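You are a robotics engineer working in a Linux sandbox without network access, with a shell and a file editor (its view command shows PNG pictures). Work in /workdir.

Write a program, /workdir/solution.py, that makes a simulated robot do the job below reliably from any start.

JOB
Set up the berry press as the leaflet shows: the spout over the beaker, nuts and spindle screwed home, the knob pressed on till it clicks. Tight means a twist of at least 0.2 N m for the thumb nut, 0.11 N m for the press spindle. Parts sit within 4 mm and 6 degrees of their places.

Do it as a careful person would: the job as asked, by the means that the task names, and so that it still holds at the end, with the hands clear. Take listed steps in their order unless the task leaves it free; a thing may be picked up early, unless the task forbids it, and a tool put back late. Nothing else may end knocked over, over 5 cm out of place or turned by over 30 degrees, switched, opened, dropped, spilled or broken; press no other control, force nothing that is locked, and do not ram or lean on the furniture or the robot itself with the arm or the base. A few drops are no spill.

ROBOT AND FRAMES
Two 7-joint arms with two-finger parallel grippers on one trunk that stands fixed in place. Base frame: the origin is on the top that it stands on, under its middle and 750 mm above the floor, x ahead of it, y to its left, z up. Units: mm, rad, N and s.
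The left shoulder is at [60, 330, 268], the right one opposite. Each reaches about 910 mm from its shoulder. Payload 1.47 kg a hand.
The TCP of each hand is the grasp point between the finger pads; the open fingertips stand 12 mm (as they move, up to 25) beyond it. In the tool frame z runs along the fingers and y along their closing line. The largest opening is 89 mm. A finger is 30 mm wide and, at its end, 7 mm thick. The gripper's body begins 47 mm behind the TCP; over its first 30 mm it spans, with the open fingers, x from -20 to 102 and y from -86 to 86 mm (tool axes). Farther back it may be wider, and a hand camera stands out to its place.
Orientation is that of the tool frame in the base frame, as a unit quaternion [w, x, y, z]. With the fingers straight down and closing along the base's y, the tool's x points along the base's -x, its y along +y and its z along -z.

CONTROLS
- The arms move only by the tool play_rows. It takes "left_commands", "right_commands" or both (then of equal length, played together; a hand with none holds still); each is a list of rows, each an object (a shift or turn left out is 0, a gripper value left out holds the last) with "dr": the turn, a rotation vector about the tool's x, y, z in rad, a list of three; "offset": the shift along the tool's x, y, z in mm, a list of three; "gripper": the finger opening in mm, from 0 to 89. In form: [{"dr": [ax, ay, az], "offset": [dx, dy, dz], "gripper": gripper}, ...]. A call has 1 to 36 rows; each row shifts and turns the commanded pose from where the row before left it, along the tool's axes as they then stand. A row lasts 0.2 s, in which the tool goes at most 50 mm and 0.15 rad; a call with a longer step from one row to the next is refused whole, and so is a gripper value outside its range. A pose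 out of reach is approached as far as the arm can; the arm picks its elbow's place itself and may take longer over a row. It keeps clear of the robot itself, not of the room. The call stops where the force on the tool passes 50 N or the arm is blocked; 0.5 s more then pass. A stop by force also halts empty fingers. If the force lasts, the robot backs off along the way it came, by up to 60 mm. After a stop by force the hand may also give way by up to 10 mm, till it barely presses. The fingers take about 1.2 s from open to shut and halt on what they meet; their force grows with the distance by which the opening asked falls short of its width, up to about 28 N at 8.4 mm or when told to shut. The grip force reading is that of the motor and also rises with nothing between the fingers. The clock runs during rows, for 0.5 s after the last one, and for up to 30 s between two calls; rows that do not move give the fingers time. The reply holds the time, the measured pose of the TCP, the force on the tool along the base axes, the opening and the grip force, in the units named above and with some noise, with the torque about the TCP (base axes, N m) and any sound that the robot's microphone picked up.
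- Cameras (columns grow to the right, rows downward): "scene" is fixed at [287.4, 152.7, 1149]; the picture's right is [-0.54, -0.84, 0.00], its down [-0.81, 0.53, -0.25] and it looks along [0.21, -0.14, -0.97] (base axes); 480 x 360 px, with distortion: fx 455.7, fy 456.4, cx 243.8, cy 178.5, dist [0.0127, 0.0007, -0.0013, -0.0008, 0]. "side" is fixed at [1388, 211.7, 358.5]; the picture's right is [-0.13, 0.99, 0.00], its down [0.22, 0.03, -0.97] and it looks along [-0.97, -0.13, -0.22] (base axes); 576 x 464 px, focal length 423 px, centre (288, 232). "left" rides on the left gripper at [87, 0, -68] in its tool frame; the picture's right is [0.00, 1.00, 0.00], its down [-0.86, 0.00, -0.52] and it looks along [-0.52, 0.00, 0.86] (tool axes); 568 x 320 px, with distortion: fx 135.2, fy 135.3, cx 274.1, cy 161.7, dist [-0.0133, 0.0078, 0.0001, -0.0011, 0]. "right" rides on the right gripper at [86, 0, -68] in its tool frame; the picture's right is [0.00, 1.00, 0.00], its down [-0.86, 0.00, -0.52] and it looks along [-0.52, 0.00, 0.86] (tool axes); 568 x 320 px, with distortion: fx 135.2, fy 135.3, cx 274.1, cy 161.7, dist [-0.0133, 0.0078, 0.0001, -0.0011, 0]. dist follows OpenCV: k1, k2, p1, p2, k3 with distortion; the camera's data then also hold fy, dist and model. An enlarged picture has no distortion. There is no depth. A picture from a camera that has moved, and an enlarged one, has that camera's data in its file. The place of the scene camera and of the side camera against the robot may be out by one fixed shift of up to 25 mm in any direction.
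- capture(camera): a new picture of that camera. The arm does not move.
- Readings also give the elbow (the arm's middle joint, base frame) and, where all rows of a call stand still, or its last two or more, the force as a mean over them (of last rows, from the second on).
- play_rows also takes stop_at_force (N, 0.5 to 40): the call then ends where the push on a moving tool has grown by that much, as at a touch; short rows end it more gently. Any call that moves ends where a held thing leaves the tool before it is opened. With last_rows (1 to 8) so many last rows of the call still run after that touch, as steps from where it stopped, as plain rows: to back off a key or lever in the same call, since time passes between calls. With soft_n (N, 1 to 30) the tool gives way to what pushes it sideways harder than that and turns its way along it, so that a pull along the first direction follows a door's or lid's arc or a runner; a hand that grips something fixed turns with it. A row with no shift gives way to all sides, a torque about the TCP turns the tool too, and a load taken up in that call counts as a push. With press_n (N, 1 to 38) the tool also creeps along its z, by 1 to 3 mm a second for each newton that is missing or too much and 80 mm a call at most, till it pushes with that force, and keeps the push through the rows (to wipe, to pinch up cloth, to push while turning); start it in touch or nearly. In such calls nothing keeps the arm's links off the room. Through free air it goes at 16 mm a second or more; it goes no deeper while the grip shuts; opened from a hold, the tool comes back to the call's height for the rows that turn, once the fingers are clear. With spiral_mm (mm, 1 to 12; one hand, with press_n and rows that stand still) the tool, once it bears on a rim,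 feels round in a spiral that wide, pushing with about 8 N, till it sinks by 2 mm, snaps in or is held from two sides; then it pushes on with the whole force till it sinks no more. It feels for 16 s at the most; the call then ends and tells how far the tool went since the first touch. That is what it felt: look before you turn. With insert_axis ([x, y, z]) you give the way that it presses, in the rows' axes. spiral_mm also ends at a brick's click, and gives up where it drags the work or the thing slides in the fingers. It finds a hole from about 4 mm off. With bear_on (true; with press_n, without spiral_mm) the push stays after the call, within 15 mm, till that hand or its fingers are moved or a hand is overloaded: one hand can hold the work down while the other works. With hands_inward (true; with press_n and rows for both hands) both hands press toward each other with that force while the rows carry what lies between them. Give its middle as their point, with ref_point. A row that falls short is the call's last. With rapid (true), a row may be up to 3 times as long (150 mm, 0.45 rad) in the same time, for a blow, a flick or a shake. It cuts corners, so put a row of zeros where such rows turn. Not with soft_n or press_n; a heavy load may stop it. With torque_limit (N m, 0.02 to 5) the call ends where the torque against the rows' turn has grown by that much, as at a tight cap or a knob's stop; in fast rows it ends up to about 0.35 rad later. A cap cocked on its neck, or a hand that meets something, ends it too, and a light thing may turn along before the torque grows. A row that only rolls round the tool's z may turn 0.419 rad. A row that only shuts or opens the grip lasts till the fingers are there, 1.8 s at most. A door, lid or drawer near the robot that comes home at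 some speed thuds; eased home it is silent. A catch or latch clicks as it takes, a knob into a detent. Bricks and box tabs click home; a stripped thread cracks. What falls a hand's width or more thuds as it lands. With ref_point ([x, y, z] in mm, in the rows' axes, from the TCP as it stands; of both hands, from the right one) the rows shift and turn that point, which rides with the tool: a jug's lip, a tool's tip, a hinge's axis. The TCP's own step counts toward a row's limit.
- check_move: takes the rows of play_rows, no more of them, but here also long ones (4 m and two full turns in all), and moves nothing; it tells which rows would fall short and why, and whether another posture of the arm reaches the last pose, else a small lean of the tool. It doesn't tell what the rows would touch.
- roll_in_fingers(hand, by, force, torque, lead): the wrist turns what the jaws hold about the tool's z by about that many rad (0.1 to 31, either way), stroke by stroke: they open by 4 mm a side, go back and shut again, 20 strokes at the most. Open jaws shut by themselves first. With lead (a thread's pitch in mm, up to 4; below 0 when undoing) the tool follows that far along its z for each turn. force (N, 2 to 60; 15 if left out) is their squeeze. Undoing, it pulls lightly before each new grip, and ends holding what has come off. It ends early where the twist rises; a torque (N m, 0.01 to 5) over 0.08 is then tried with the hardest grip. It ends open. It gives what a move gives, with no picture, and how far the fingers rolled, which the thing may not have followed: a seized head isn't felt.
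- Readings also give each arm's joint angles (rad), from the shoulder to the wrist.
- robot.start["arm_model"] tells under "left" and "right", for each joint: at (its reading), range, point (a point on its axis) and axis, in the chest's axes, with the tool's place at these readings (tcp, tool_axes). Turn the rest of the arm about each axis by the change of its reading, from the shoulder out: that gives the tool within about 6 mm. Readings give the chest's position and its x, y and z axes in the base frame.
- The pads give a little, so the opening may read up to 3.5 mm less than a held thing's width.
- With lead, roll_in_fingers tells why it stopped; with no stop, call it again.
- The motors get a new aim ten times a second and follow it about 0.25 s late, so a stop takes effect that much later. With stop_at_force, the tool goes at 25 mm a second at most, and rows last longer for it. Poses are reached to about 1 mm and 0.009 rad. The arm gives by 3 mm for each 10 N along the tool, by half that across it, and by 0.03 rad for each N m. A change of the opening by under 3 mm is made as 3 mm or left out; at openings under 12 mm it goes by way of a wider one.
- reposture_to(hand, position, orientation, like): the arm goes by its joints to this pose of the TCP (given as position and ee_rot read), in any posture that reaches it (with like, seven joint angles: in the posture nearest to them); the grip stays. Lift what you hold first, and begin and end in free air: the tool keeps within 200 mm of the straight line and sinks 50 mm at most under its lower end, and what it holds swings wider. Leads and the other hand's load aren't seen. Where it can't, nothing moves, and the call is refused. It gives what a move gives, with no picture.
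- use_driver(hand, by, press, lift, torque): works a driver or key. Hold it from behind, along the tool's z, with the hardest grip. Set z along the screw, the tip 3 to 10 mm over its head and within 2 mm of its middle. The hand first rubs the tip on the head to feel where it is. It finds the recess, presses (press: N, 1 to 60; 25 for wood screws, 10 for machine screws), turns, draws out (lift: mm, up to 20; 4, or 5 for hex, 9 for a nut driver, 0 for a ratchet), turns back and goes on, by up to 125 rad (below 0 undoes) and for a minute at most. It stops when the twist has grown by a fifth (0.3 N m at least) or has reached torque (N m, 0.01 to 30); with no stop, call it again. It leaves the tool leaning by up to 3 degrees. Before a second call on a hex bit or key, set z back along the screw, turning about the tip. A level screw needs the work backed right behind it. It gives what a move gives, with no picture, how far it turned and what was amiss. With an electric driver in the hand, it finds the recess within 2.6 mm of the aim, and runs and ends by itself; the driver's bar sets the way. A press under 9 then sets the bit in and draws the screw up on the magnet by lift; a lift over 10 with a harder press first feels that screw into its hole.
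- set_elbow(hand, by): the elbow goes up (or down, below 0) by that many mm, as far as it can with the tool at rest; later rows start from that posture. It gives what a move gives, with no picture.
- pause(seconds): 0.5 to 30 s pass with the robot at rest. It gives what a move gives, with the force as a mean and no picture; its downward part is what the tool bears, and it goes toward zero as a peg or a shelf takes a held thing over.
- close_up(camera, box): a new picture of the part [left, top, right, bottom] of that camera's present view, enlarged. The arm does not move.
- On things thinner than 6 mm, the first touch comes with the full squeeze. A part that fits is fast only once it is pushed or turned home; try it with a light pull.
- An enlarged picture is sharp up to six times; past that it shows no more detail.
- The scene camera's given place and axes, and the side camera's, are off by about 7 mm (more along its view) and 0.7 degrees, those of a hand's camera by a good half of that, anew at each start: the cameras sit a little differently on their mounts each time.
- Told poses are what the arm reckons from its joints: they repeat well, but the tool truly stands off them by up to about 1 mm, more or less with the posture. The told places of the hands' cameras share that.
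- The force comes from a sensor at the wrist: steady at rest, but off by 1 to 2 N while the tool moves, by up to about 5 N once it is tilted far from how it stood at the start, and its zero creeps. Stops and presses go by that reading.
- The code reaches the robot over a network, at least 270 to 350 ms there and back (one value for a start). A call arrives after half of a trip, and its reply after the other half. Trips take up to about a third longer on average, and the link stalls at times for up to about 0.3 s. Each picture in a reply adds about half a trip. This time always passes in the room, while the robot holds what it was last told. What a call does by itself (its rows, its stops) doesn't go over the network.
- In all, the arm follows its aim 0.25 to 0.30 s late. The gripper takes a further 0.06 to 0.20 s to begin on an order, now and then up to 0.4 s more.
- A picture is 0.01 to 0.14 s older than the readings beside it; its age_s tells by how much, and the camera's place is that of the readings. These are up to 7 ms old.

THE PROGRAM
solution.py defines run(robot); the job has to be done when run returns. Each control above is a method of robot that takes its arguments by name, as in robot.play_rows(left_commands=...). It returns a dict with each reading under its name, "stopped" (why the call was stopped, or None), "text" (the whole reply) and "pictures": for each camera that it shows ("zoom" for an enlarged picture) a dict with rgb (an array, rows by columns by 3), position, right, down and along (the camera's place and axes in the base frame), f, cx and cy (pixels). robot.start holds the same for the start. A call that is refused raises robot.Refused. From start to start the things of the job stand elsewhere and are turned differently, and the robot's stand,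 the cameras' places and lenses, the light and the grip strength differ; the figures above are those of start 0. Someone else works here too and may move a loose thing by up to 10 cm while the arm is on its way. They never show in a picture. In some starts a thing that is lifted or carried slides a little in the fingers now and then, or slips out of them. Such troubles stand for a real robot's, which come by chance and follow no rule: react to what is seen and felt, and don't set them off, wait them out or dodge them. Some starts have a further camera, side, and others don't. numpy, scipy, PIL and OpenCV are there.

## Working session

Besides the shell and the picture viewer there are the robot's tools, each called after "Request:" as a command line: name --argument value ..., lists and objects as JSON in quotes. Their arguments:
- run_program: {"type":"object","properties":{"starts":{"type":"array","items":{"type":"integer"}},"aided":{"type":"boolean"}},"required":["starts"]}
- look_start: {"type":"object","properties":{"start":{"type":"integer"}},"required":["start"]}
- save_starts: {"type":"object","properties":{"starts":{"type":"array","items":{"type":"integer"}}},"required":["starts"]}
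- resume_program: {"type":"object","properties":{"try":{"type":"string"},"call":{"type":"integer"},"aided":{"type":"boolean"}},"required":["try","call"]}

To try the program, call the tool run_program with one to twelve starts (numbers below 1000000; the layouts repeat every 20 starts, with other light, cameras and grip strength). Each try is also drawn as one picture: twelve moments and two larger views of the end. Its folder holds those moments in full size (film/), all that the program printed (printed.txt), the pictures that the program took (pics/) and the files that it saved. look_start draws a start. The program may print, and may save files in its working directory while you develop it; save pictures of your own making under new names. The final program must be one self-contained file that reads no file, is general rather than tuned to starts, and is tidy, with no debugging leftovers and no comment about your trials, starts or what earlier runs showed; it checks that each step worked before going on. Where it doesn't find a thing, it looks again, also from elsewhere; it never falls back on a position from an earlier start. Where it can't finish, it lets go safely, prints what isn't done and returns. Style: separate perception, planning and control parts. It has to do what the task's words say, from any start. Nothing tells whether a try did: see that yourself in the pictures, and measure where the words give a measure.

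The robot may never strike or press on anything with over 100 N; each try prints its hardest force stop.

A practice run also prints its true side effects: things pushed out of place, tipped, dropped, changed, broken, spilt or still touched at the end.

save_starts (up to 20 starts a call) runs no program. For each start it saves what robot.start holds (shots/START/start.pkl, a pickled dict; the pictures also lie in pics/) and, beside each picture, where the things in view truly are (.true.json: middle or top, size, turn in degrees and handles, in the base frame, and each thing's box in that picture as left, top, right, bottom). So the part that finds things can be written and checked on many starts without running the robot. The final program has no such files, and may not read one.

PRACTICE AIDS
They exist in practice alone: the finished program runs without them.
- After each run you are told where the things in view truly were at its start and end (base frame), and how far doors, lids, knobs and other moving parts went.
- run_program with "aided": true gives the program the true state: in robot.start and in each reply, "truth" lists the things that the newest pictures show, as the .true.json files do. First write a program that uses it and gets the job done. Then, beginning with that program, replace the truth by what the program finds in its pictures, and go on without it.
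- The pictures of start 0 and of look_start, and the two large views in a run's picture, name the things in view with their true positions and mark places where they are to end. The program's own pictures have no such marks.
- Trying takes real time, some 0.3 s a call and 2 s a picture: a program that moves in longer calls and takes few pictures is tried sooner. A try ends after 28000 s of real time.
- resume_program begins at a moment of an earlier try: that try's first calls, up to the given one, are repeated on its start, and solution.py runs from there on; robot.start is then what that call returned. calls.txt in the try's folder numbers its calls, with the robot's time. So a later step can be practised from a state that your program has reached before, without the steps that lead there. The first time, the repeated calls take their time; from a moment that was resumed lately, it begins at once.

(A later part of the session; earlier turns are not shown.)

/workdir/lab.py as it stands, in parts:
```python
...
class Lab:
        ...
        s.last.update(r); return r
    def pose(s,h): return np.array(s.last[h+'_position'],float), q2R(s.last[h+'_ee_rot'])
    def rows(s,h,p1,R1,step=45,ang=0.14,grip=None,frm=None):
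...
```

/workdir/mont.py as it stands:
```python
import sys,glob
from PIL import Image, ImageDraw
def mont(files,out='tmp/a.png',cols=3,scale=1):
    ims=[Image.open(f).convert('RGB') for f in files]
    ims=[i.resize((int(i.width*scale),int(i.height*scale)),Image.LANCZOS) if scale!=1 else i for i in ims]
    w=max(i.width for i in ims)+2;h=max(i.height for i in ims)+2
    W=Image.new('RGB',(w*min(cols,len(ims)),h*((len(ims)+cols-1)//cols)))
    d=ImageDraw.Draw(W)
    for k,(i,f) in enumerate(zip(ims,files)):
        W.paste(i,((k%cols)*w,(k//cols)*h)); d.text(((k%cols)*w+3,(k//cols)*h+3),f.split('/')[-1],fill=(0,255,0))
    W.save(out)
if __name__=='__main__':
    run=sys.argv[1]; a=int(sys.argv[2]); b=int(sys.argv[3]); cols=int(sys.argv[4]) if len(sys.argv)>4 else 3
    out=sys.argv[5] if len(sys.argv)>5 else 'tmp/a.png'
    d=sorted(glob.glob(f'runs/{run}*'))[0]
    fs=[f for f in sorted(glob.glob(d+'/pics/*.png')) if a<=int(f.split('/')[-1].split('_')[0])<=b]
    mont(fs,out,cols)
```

```bash
cd /workdir; cut -c1-250 runs/004_start0/printed.txt | head -42; ls runs/004_start0/pics/*.png | wc -l; python3 mont.py 004 1 18 3
```

```text
ik [ 0.4   0.39  0.    1.32 -0.    1.43 -1.69] 0.0018530052007605055 1.3744336900438176e-06
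reposture None [599.6, -99.5, 299.8] [0.412, 0.398, -0.01, 1.314, 0.003, 1.435, -1.689] 2.9 2.637570381164551
right at [ 600.  -100.7  300.3] err [ 0.  -0.7  0.3] rot [ 4.94 -3.4   6.09] q [0.422, 0.387, -0.03, 1.328, 0.014, 1.421, -1.55] F [0.3, 0.0, 0.2] t 4.1 real 1.0
right at [600.4 -99.7 300.3] err [0.4 0.3 0.3] rot [-1.24 -4.3  -2.34] q [0.559, 0.4, -0.208, 1.319, 0.079, 1.428, -0.009] F [0.1, 0.3, 0.1] t 7.9 real 3.5
grip 60 -> 60.0 0.1
grip 40 -> 39.9 0.0
grip 20 -> 20.1 0.0
grip 0 -> 0.0 22.4
grip 89 -> 88.8 0.1
right at [ 600.4 -100.1  299.9] err [ 0.4 -0.1 -0.1] rot [ 1.75  6.08 -3.9 ] q [0.728, 0.433, -0.447, 1.302, 0.187, 1.452, 1.501] F [-0.1, 0.3, 0.1] t 22.1 real 2.8
right at [456.5  10.6 279.2] err [ 0.07  0.03 -0.8 ] rot [-1.53 -3.7   1.36] q [0.976, 0.157, -0.288, 1.71, 0.042, 1.279, 1.463] F [0.2, -0.2, -0.1] t 24.4 real 1.6
right at [414.3  53.1 280.6] err [0.3 0.1 0.6] rot [-1.85 -0.77  3.11] q [0.923, 0.15, -0.106, 1.709, 0.014, 1.285, 0.024] F [-0.4, 0.0, 0.2] t 29.4 real 2.8
right at [477.1 -10.4 279.9] err [-0.54  0.24 -0.1 ] rot [ 2.61  1.08 -3.11] q [0.7, 0.161, -0.052, 1.695, 0.012, 1.285, -1.707] F [-0.4, 0.0, 0.2] t 34.4 real 2.9
right at [414.6  52.6 279.9] err [ 0.6 -0.4 -0.1] rot [ 0.85 -1.81 -0.86] q [-0.005, 0.23, 0.929, 1.71, -0.194, 1.295, -3.051] F [-0.3, 0.4, 0.1] t 39.6 real 3.0
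right at [414.2  52.9 260. ] err [-0.4  0.3  0. ] rot [-0.84  1.81 -0.84] q [-0.003, 0.241, 0.922, 1.758, -0.202, 1.243, -3.044] F [0.3, 0.1, 0.7] t 42.4 real 1.0
right at [245.2 -53.2 259.3] err [ 0.2 -0.2 -0.7] rot [-2.58 -3.65  3.48] q [-0.134, -0.827, 0.845, 2.372, 0.588, 1.422, -0.565] F [0.2, 0.4, 0.3] t 47.6 real 4.3
right at [245.5 -53.3 215.1] err [ 0.5 -0.3  0.1] rot [ 2.32  7.66 -4.04] q [-0.422, -1.147, 1.023, 2.428, 0.895, 1.578, 0.764] F [0.1, 0.5, 0.3] t 50.9 real 3.0
right at [245.2 -53.3 215.1] err [ 0.2 -0.3  0.1] rot [-2.58 -3.65  3.48] q [-0.157, -0.843, 0.937, 2.468, 0.667, 1.323, -0.597] F [-0.2, 0.0, 0.4] t 54.5 real 2.8
right at [245.  -53.  214.9] err [ 0.   0.  -0.1] rot [6.32 0.17 0.37] q [0.18, -0.613, 0.702, 2.499, 0.421, 1.164, -1.941] F [0.1, -0.2, 0.4] t 58.2 real 2.9
right at [245.2 -53.2 260.5] err [ 0.2 -0.2  0.5] rot [-0.    0.01 -3.83] q [0.168, -0.648, 0.654, 2.395, 0.394, 1.304, -1.943] F [0.3, 0.2, 0.0] t 59.9 real 1.2
right at [ 479.  -130.6  261. ] err [0.  0.4 1. ] rot [-0.88  3.9  -3.89] q [-0.712, -0.086, 1.124, 1.984, 0.082, 1.197, -0.061] F [0.1, -0.1, 0.3] t 64.0 real 3.6
right at [ 479.  -131.1  139.1] err [ 0.  -0.1 -0.9] rot [-7.66 -4.63  2.99] q [-0.578, 0.188, 1.052, 2.196, -0.227, 0.866, 1.738] F [0.0, 0.4, 0.2] t 67.2 real 2.6
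right at [ 479.2 -130.7  140.2] err [0.2 0.3 0.2] rot [3.46 2.83 4.35] q [-0.827, 0.356, 1.333, 2.182, -0.438, 0.92, 0.318] F [-0.2, 0.6, 0.0] t 70.9 real 2.5
right at [ 478.9 -130.3  140.3] err [-0.1  0.7  0.3] rot [ 5.07 -3.21  0.23] q [-0.916, 0.702, 1.524, 2.149, -0.803, 1.107, -0.991] F [0.0, 0.8, 0.1] t 74.6 real 2.7
right at [ 479.3 -130.2  260.4] err [0.4 0.1 0.4] rot [-1.69  1.07 -1.69] q [-1.023, 0.648, 1.778, 1.953, -0.644, 1.382, -1.07] F [0.4, -0.2, 0.2] t 76.5 real 1.4
right at [ 365.5 -248.3  260.1] err [-0.5 -0.3  0.1] rot [-1.46 -4.23 -3.19] q [-1.934, 0.789, 2.417, 2.426, -0.501, 1.384, 0.492] F [-0.3, 0.3, 0.0] t 80.0 real 3.1
right at [ 365.6 -249.1  114.3] err [-0.4 -1.1 -0.7] rot [-3.54  5.24  1.97] q [-2.253, 0.412, 2.485, 2.724, -0.354, 0.789, 1.838] F [0.2, 0.3, 0.1] t 83.2 real 3.0
right at [ 366.2 -247.4  116. ] err [0.2 0.6 1. ] rot [ 2.24 -1.72  5.  ] q [-1.969, 0.548, 2.199, 2.705, -0.583, 0.867, 0.442] F [-0.2, -0.4, 0.6] t 86.9 real 2.9
right at [ 366.1 -247.4  114.8] err [ 0.1  0.6 -0.2] rot [ 5.61  0.74 -3.64] q [-1.719, 0.805, 1.972, 2.672, -0.862, 1.054, -0.906] F [0.0, 0.0, 0.0] t 90.5 real 2.9
right at [ 364.7 -247.7  259.8] err [-1.4 -0.3 -0.2] rot [ 3.16 -2.44 -1.59] q [-1.768, 0.909, 2.328, 2.414, -0.611, 1.468, -0.962] F [0.3, -0.1, 0.3] t 92.6 real 1.6
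right at [561.6   8.3 257.9] err [ 0.6  0.3 -2.1] rot [-6.32  0.16 -3.13] q [-1.861, -0.709, 2.066, 1.3, 0.607, 1.477, -0.33] F [0.3, -0.1, 0.3] t 95.2 real 2.5
right at [560.6   8.3 102. ] err [-0.4  0.3  0. ] rot [-2.59  3.64  5.26] q [-1.738, -1.007, 1.95, 1.539, 0.962, 1.276, 1.044] F [0.4, -0.2, 0.3] t 98.5 real 2.6
right at [560.4   8.4 102.4] err [-0.6  0.4  0.4] rot [ 2.5  -1.33 -0.63] q [-1.824, -0.85, 2.154, 1.571, 0.764, 1.143, -0.438] F [-0.3, 0.2, 0.4] t 102.1 real 2.8
right at [561.9   7.6 102.4] err [ 0.9 -0.4  0.4] rot [ 0.83 -2.7   3.49] q [-1.991, -0.716, 2.419, 1.585, 0.525, 1.042, -1.888] F [0.3, 0.2, 0.5] t 105.8 real 2.6
right at [560.9   7.6 260. ] err [-1.  0.  0.] rot [-1.76  0.94 -4.47] q [-1.997, -0.578, 2.342, 1.325, 0.408, 1.401, -1.803] F [-0.2, 0.0, -0.3] t 107.8 real 1.4
right at [590.6 -51.6 259.3] err [ 0.6  0.4 -0.7] rot [ 2.9 -3.4 -6.7] q [-1.936, -0.693, 2.035, 1.342, 0.613, 1.463, -0.337] F [0.1, -0.2, 0.4] t 111.3 real 2.7
right at [589.7 -52.4 105.5] err [-0.3 -0.4  0.5] rot [-3.06  6.53  3.79] q [-1.826, -1.0, 1.929, 1.566, 0.965, 1.281, 1.033] F [-0.2, -0.2, 0.3] t 114.5 real 2.6
right at [589.6 -52.3 105.1] err [-0.4 -0.3  0.1] rot [ 0.48 -1.94 -0.4 ] q [-1.909, -0.841, 2.131, 1.599, 0.766, 1.143, -0.447] F [0.2, 0.3, 0.0] t 118.3 real 2.7
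right at [589.5 -52.8 105.3] err [-0.5 -0.8  0.3] rot [-1.03 -1.71  1.05] q [-2.079, -0.691, 2.403, 1.621, 0.522, 1.033, -1.89] F [0.1, -0.2, 0.8] t 121.9 real 2.7
right at [589.3 -53.3 260.6] err [-0.2 -0.5  0.6] rot [ 0.   -0.   -2.75] q [-2.075, -0.557, 2.316, 1.365, 0.403, 1.389, -1.806] F [0.3, -0.3, 0.2] t 124.2 real 1.5
right at [600.5  81.7 258.3] err [ -1.5 -16.3  -1.7] rot [  3.78   1.31 139.01] q [-2.354, -1.086, 2.334, 0.361, 0.717, 1.792, -0.286] F [-0.7, 0.1, 0.2] t 127.0 real 2.3
right at [602.2  97.5 100.5] err [ 0.2 -0.5  0.5] rot [-2.67 -0.93 -1.66] q [-2.007, -1.211, 2.026, 0.942, 1.007, 1.445, 1.218] F [0.4, -0.3, 0.6] t 130.4 real 2.6
46
```

View /workdir/tmp/a.png

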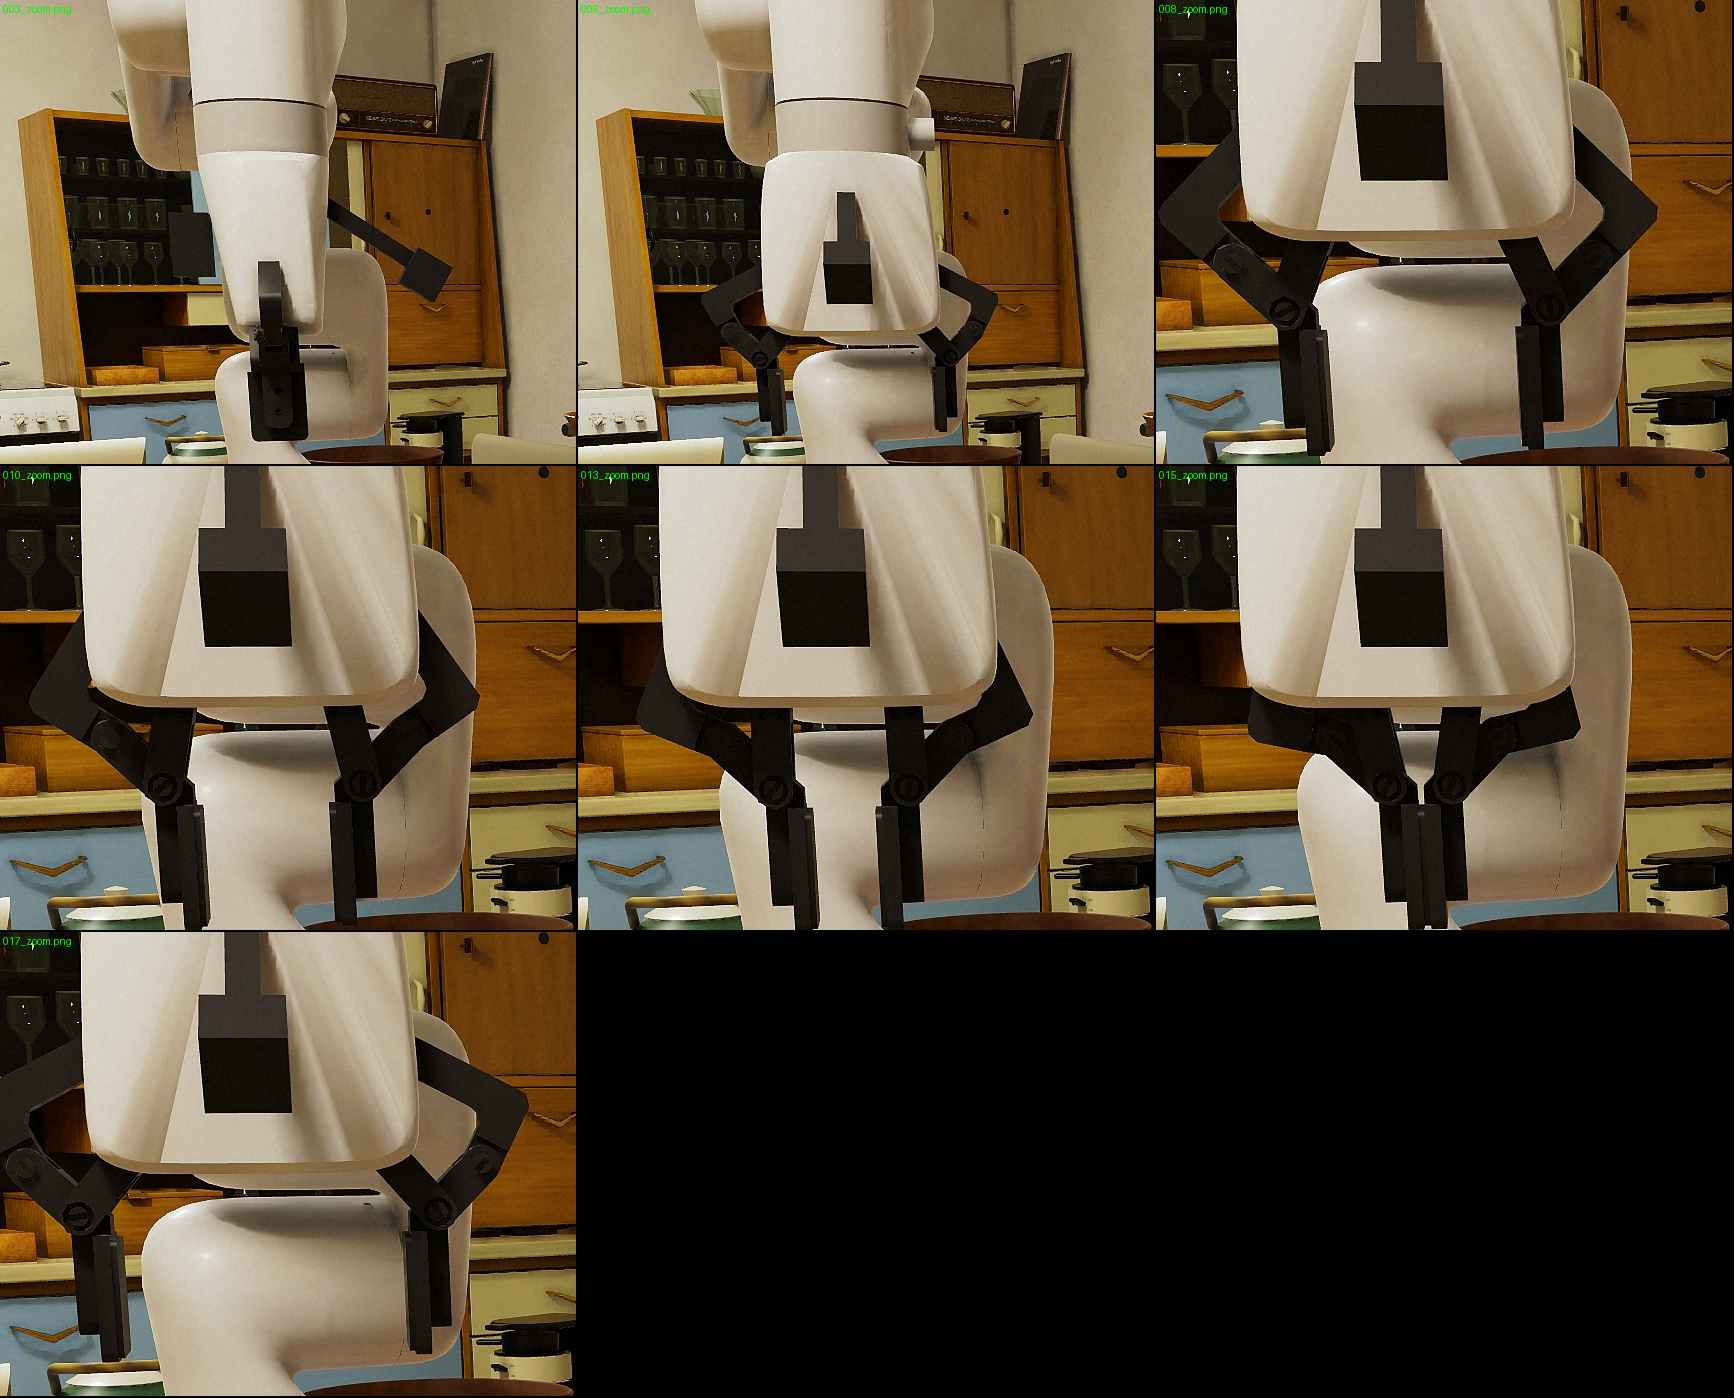

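```bash
cd /workdir; python3 mont.py 004 19 43 4 tmp/a.png;  python3 mont.py 004 44 99 3 tmp/b.png
```

```text
(no output)
```

View /workdir/tmp/a.png

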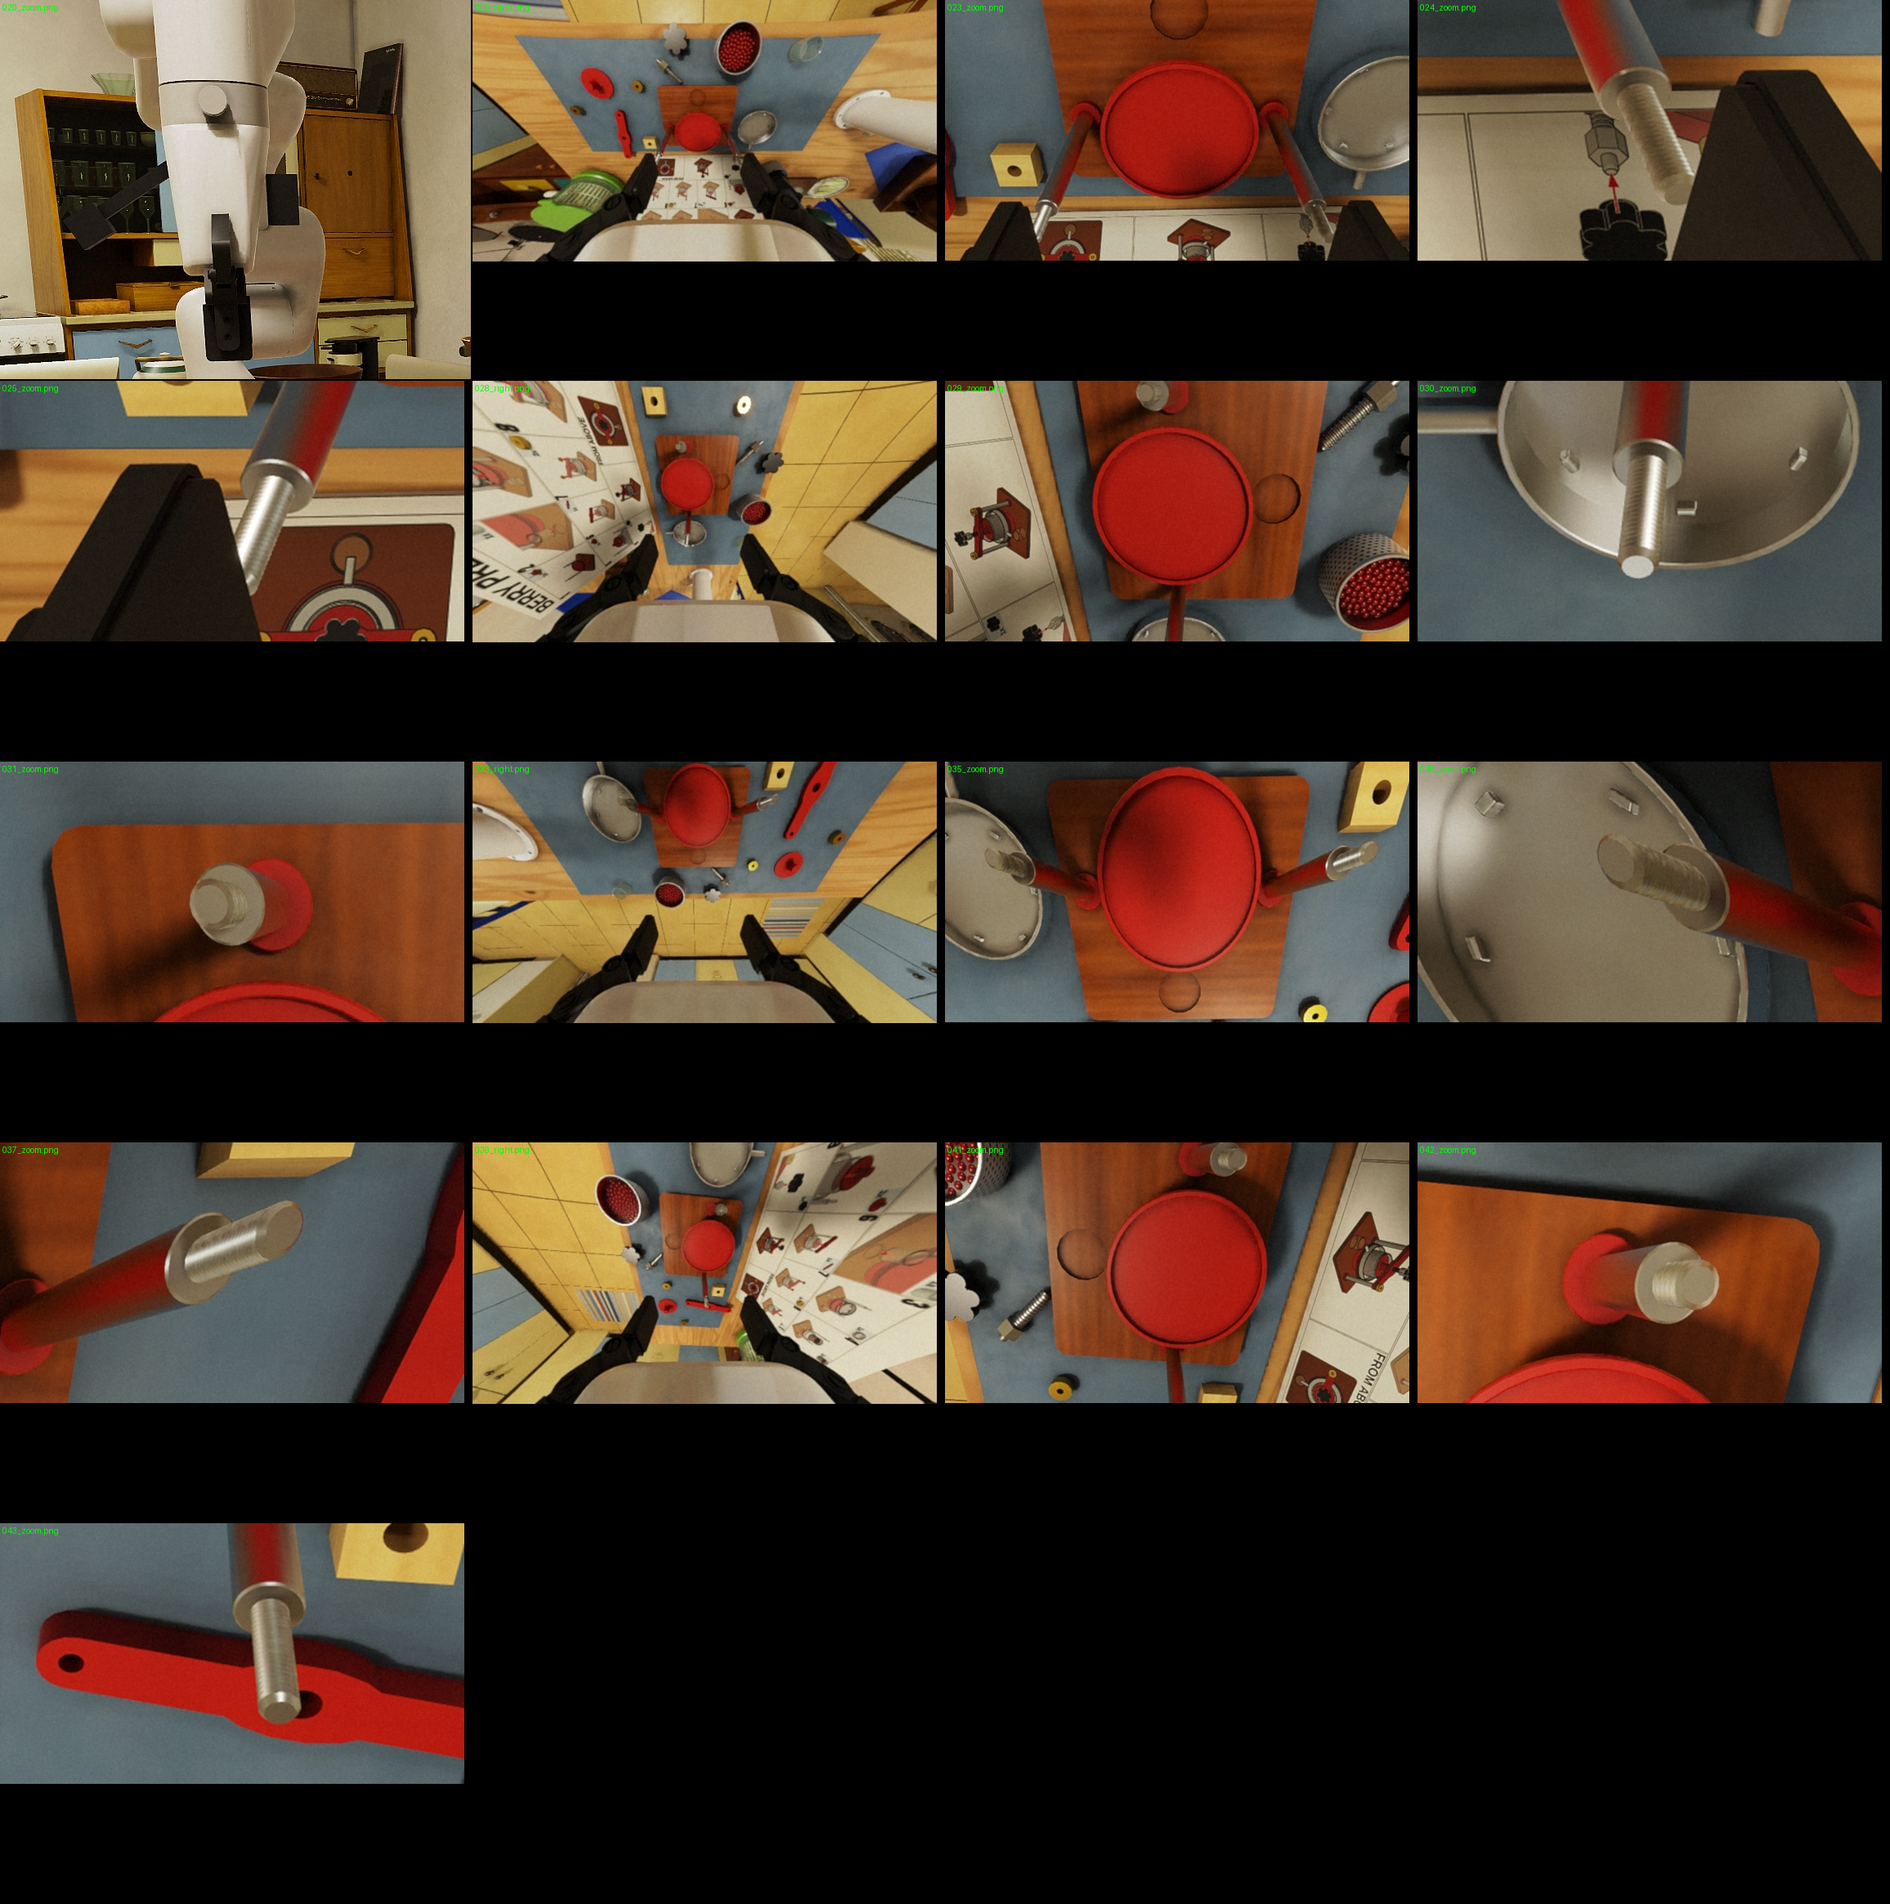

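View /workdir/tmp/b.png

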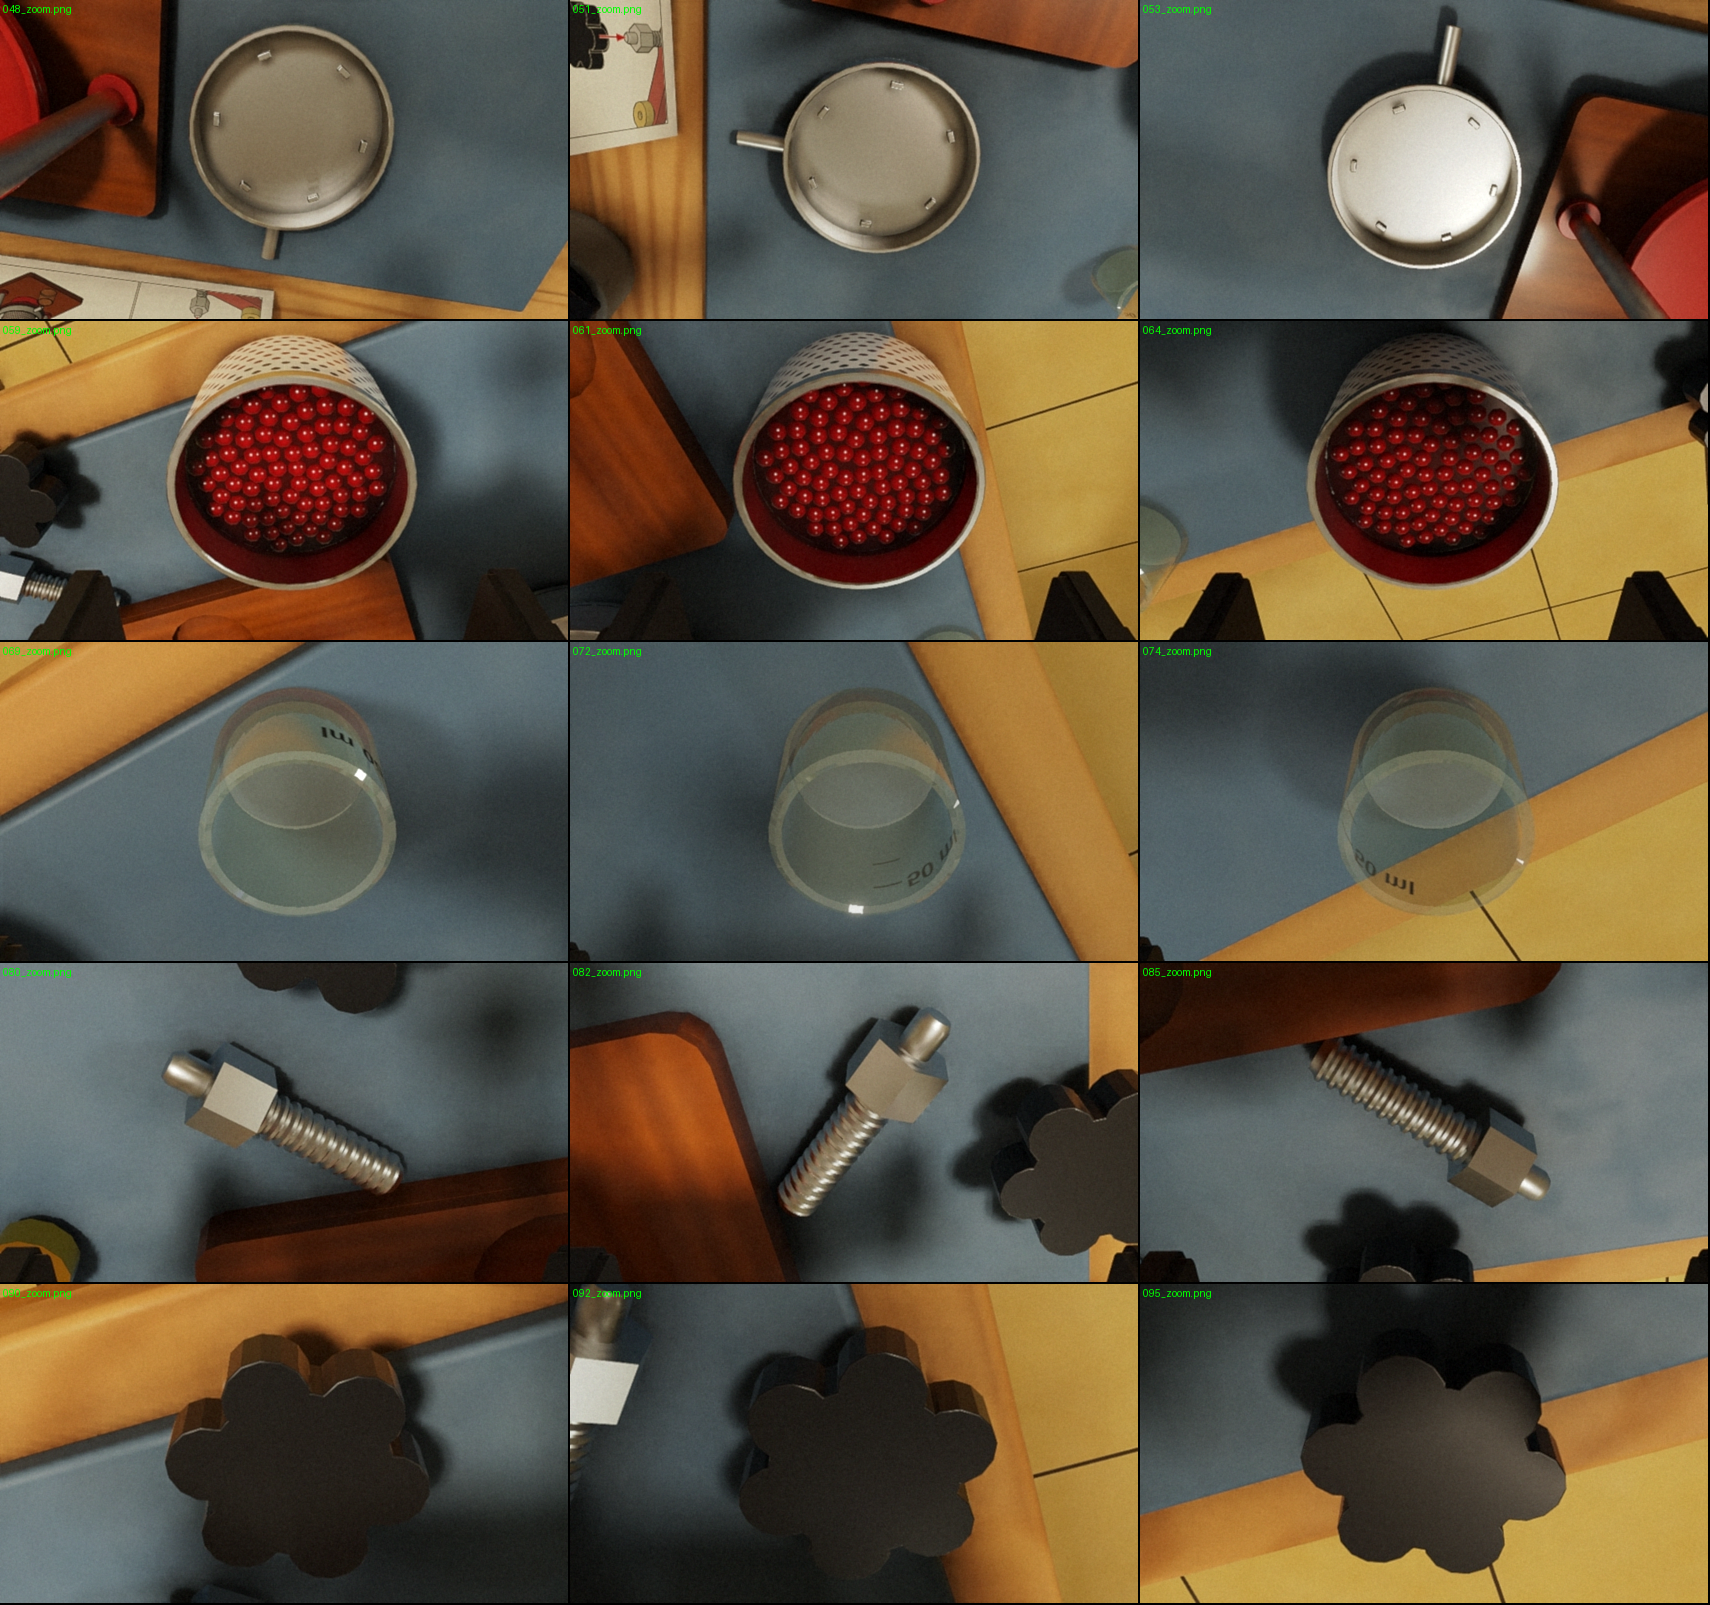

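```bash
cd /workdir; cat > vis.py <<'E'
"""Offline measuring tools."""
import numpy as np, cv2, json, glob
from scipy.spatial.transform import Rotation as Rot
np.set_printoptions(precision=2, suppress=True, linewidth=200)
Z=np.array([0,0,1.])
def loadpic(run,n):
    d=sorted(glob.glob(f'runs/{run}*'))[0]
    f=glob.glob(f'{d}/pics/{n:03d}_*.png')[0]
    p=json.load(open(f[:-4]+'.json')); p['rgb']=cv2.imread(f)[...,::-1].copy(); return p
class V:
    def __init__(s,p,mount=np.zeros(6)):
        s.p=p; s.o0=np.array(p['position'],float); A=np.array([p['right'],p['down'],p['along']],float).T
        u,_,vt=np.linalg.svd(A); s.A0=u@vt; s.f=p['f'];s.c=np.array([p['cx'],p['cy']]); s.set(mount)
        s.img=cv2.GaussianBlur(np.sqrt(p['rgb'].astype(np.float32)+4)*16,(0,0),0.8)
    def set(s,m):
        s.o=s.o0+s.A0@m[:3]; s.A=s.A0@Rot.from_rotvec(np.array(m[3:6])/1000).as_matrix()
    def proj(s,P):
        x=(P-s.o)@s.A; return x[...,:2]/x[...,2:]*s.f+s.c
    def hit(s,px,z):
        d=s.A@np.r_[(np.array(px)-s.c)/s.f,1]; return s.o+d*(z-s.o[2])/d[2]
def circ(c,r,n=60,a0=0,a1=2*np.pi):
    a=a0+(np.arange(n)+.5)/n*(a1-a0); e=np.c_[np.cos(a),np.sin(a),0*a]
    return np.array(c)+r*e, np.c_[-e[:,1],e[:,0],0*a]
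def line(a,b,n=12):
    a=np.array(a,float);b=np.array(b,float); t=(np.arange(n)[:,None]+.5)/n
    return a+t*(b-a), np.tile((b-a)/np.linalg.norm(b-a),(n,1))
def sides(a,b,r,eye,n=12):
    a=np.array(a,float);b=np.array(b,float);ax=(b-a)/np.linalg.norm(b-a); w=eye-a; w-=ax*(w@ax); d=np.linalg.norm(w); w/=d; s=np.cross(ax,w)
    k=r/d; return cat([line(a+o,b+o,n) for o in (r*(k*w+sg*np.sqrt(1-k*k)*s) for sg in(-1,1))])
def arc(c,r,eye,near=True,n=30,half=1.2):
    a=np.arctan2(eye[1]-c[1],eye[0]-c[0])+(0 if near else np.pi); return circ(c,r,n,a-half,a+half)
def cat(L): return np.vstack([l[0] for l in L]),np.vstack([l[1] for l in L])
def edges(v,P,T,w):
    p=v.proj(P); t=v.proj(P+.05*T)-p; t/=np.linalg.norm(t,axis=1)[:,None]+1e-9; n=np.c_[t[:,1],-t[:,0]]
    s=np.arange(-w-.5,w+.6,.5); acc=0
    for k in(-1.5,0,1.5):
        q=(p[:,None]+s[None,:,None]*n[:,None]+k*t[:,None]).astype(np.float32)
        acc=acc+cv2.remap(v.img,q[...,0],q[...,1],cv2.INTER_LINEAR,borderMode=cv2.BORDER_REPLICATE)/3
    g=np.linalg.norm(acc[:,2:]-acc[:,:-2],axis=2); s=s[1:-1]
    pk=np.zeros_like(g,bool); pk[:,1:-1]=(g[:,1:-1]>=g[:,2:])&(g[:,1:-1]>g[:,:-2])
    sc=pk*np.sqrt(g)*np.exp(-.5*(s/w*1.5)**2); i=np.clip(sc.argmax(1),1,len(s)-2); r=np.arange(len(p))
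    a,b,c=g[r,i-1],g[r,i],g[r,i+1]; d=s[i]+.25*(a-c)/np.minimum(a-2*b+c,-1e-6)
    H,W=v.img.shape[:2]; ok=(sc.max(1)>0)&(b>2)&(p[:,0]>3)&(p[:,1]>3)&(p[:,0]<W-4)&(p[:,1]<H-4)
    d=np.where(ok,d,0)
    return p+d[:,None]*n,n,ok*b/(b+4)
def fit(views,model,par,free,ws=(10,6,4,3,2,2),verbose=True):
    """model(par,view,k)->(P,T); par dict; mount keys m0..m5"""
    par=dict(par)
    def prep(par):
        m=np.array([par.get(f'm{i}',0) for i in range(6)],float)
        for v in views: v.set(m)
    for w in ws:
        prep(par); E=[edges(v,*model(par,v,k),w) for k,v in enumerate(views)]
        wt=np.concatenate([e[2] for e in E])
        def res(par):
            prep(par); return np.concatenate([((v.proj(model(par,v,k)[0])-E[k][0])*E[k][1]).sum(1) for k,v in enumerate(views)])
        r0=res(par); J=np.array([(res({**par,k:par.get(k,0)+.01})-r0)/.01 for k in free]).T; d=np.zeros(len(free))
        for it in range(6):
            r=r0+J@d; W=wt/(1+(r/(w/4))**2)**2
            H=J.T@(J*W[:,None])+np.eye(len(free))*.05; d=-np.linalg.solve(H,J.T@(W*r0))
        for k,x in zip(free,d): par[k]=par.get(k,0)+x
    prep(par)
    if verbose: print({k:round(float(par[k]),2) for k in free},'rms',np.sqrt((W*r*r).sum()/W.sum()),'inl',(np.abs(r[wt>0])<1).mean())
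    return par
def draw(views,model,par,out='tmp/a.png',cols=3,sc=1):
    ims=[]
    for k,v in enumerate(views):
        im=cv2.resize(v.p['rgb'][...,::-1],None,fx=sc,fy=sc,interpolation=cv2.INTER_CUBIC)
        for p in v.proj(model(par,v,k)[0]):
            if np.abs(p).max()<5000: cv2.circle(im,tuple(np.round(((p+.5)*sc-.5)*16).astype(int)),12,(0,255,0),-1,cv2.LINE_AA,4)
        ims.append(im)
    tile(ims,out,cols)
def tile(ims,out='tmp/a.png',cols=3):
    h=max(i.shape[0] for i in ims);w=max(i.shape[1] for i in ims);cols=min(cols,len(ims))
    W=np.zeros((h*((len(ims)+cols-1)//cols),w*cols,3),np.uint8)
    for k,i in enumerate(ims): W[k//cols*h:k//cols*h+i.shape[0],k%cols*w:k%cols*w+i.shape[1]]=i
    cv2.imwrite(out,W)
def tri(obs):
    A=0;b=0
    for v,px in obs:
        d=v.A@np.r_[(np.array(px)-v.c)/v.f,1]; d/=np.linalg.norm(d); M=np.eye(3)-np.outer(d,d); A=A+M; b=b+M@v.o
    return np.linalg.solve(A,b)
E
cat > m1.py <<'E'
from vis import *
vs={n:V(loadpic('004',n)) for n in (23,29,35,41,24,25,30,31,36,37,42,43)}
k=2312/1917
def px(x,y,col,row): return (x*k-col*578,y*k-row*466)
print('stud+',tri([(vs[31],px(213,914,0,2)),(vs[37],px(285,1244,0,3)),(vs[43],px(285,1734,0,4))]))
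print('stud-',tri([(vs[30],px(1661,574,3,1)),(vs[36],px(1640,871,3,2)),(vs[42],px(1723,1305,3,3))]))
print('sh+',tri([(vs[31],px(230,918,0,2)),(vs[37],px(201,1279,0,3)),(vs[43],px(273,1630,0,4))]))
print('recess',tri([(vs[29],px(1295,505,2,1)),(vs[35],px(1196,1006,2,2)),(vs[41],px(1096,1272,2,3))]))
print('dish',tri([(vs[29],px(1189,513,2,1)),(vs[23],px(1196,131,2,0)),(vs[41],px(1204,1287,2,3))]))
E
python3 m1.py; cat runs/004_start0/pics/031_zoom.json
```

```text
stud+ [457.64 133.06 189.57]
stud- [335.67   9.59 190.18]
sh+ [457.42 132.5  163.32]
recess [464.41   4.42  28.9 ]
dish [392.7   72.56  55.05]
{"position": [474.9, 114.8, 349.3], "right": [0.7069, -0.7073, -0.0005], "down": [-0.6059, -0.606, 0.5156], "along": [-0.3649, -0.3642, -0.8568], "f": 943.3, "cx": 413.5, "cy": 742.2, "age_s": 0.046}
```

```bash
cd /workdir; cat > m2.py <<'E'
from vis import *
ns=(23,29,35,41,24,25,30,31,36,37,42,43)
vs=[V(loadpic('004',n)) for n in ns]
def model(p,v,k):
    c=np.array([p['x'],p['y'],0]);a=np.radians(p['yaw']);u=np.array([np.cos(a),np.sin(a),0]);w=np.cross(Z,u);L=[]
    if k<4:
        L.append(circ(c+Z*p['zd'],p['rd'],80))
        L.append(circ(c+Z*p['zd'],p['ri'],80))
        L.append(circ(c-w*p['vr']+Z*p['zb'],p['rr'],30))
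        for sg in(-1,1):
            L.append(line(c+sg*u*p['bu']+Z*p['zb']+w*(p['b1']-12),c+sg*u*p['bu']+Z*p['zb']-w*(p['b0']-12),20))
            L.append(circ(c+sg*u*p['h']+Z*p['zc'],p['rc'],16))
        L.append(line(c+u*95+Z*p['zb']+w*p['b1'],c-u*95+Z*p['zb']+w*p['b1'],20))
        L.append(line(c+u*95+Z*p['zb']-w*p['b0'],c-u*95+Z*p['zb']-w*p['b0'],20))
    else:
        sg=-1 if k%2==0 else 1; s=c+sg*u*p['h']
        L.append(circ(s+Z*p['zs'],p['rp'],30)); L.append(circ(s+Z*p['zt'],p['rt'],20))
        L.append(sides(s+Z*100,s+Z*160,p['rp2'],v.o)); L.append(sides(s+Z*166,s+Z*186,p['rs'],v.o))
    return cat(L)
p=dict(x=396.6,y=71.3,yaw=45,zd=72,rd=66,ri=62.5,vr=95,zb=29,rr=24,bu=112,b1=76,b0=128,h=87,zc=36,rc=13,zs=163,rp=7.5,rp2=7.5,zt=189.5,rt=3,rs=4)
M=[f'm{i}' for i in range(6)]
p=fit(vs,model,p,list(p),ws=(10,8,6,4))
p=fit(vs,model,p,list(p)+M,ws=(6,4,3,3,2,2,2))
draw(vs,model,p)
E
python3 m2.py
```

```text
{'x': 396.47, 'y': 71.11, 'yaw': 45.0, 'zd': 76.49, 'rd': 64.56, 'ri': 64.45, 'vr': 93.31, 'zb': 37.06, 'rr': 24.14, 'bu': 107.31, 'b1': 72.93, 'b0': 125.19, 'h': 87.25, 'zc': 36.02, 'rc': 13.18, 'zs': 162.94, 'rp': 7.45, 'rp2': 6.99, 'zt': 189.26, 'rt': 3.35, 'rs': 3.34} rms 0.5963605908243734 inl 0.5225806451612903
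{'x': 396.24, 'y': 71.59, 'yaw': 44.72, 'zd': 77.37, 'rd': 64.52, 'ri': 64.52, 'vr': 93.43, 'zb': 37.96, 'rr': 24.35, 'bu': 106.79, 'b1': 72.64, 'b0': 124.96, 'h': 87.85, 'zc': 32.35, 'rc': 13.03, 'zs': 162.15, 'rp': 7.55, 'rp2': 6.99, 'zt': 188.71, 'rt': 3.27, 'rs': 3.32, 'm0': 1.07, 'm1': -0.82, 'm2': -0.65, 'm3': -2.75, 'm4': -5.48, 'm5': 1.92} rms 0.29725424248638976 inl 0.7396694214876033
```

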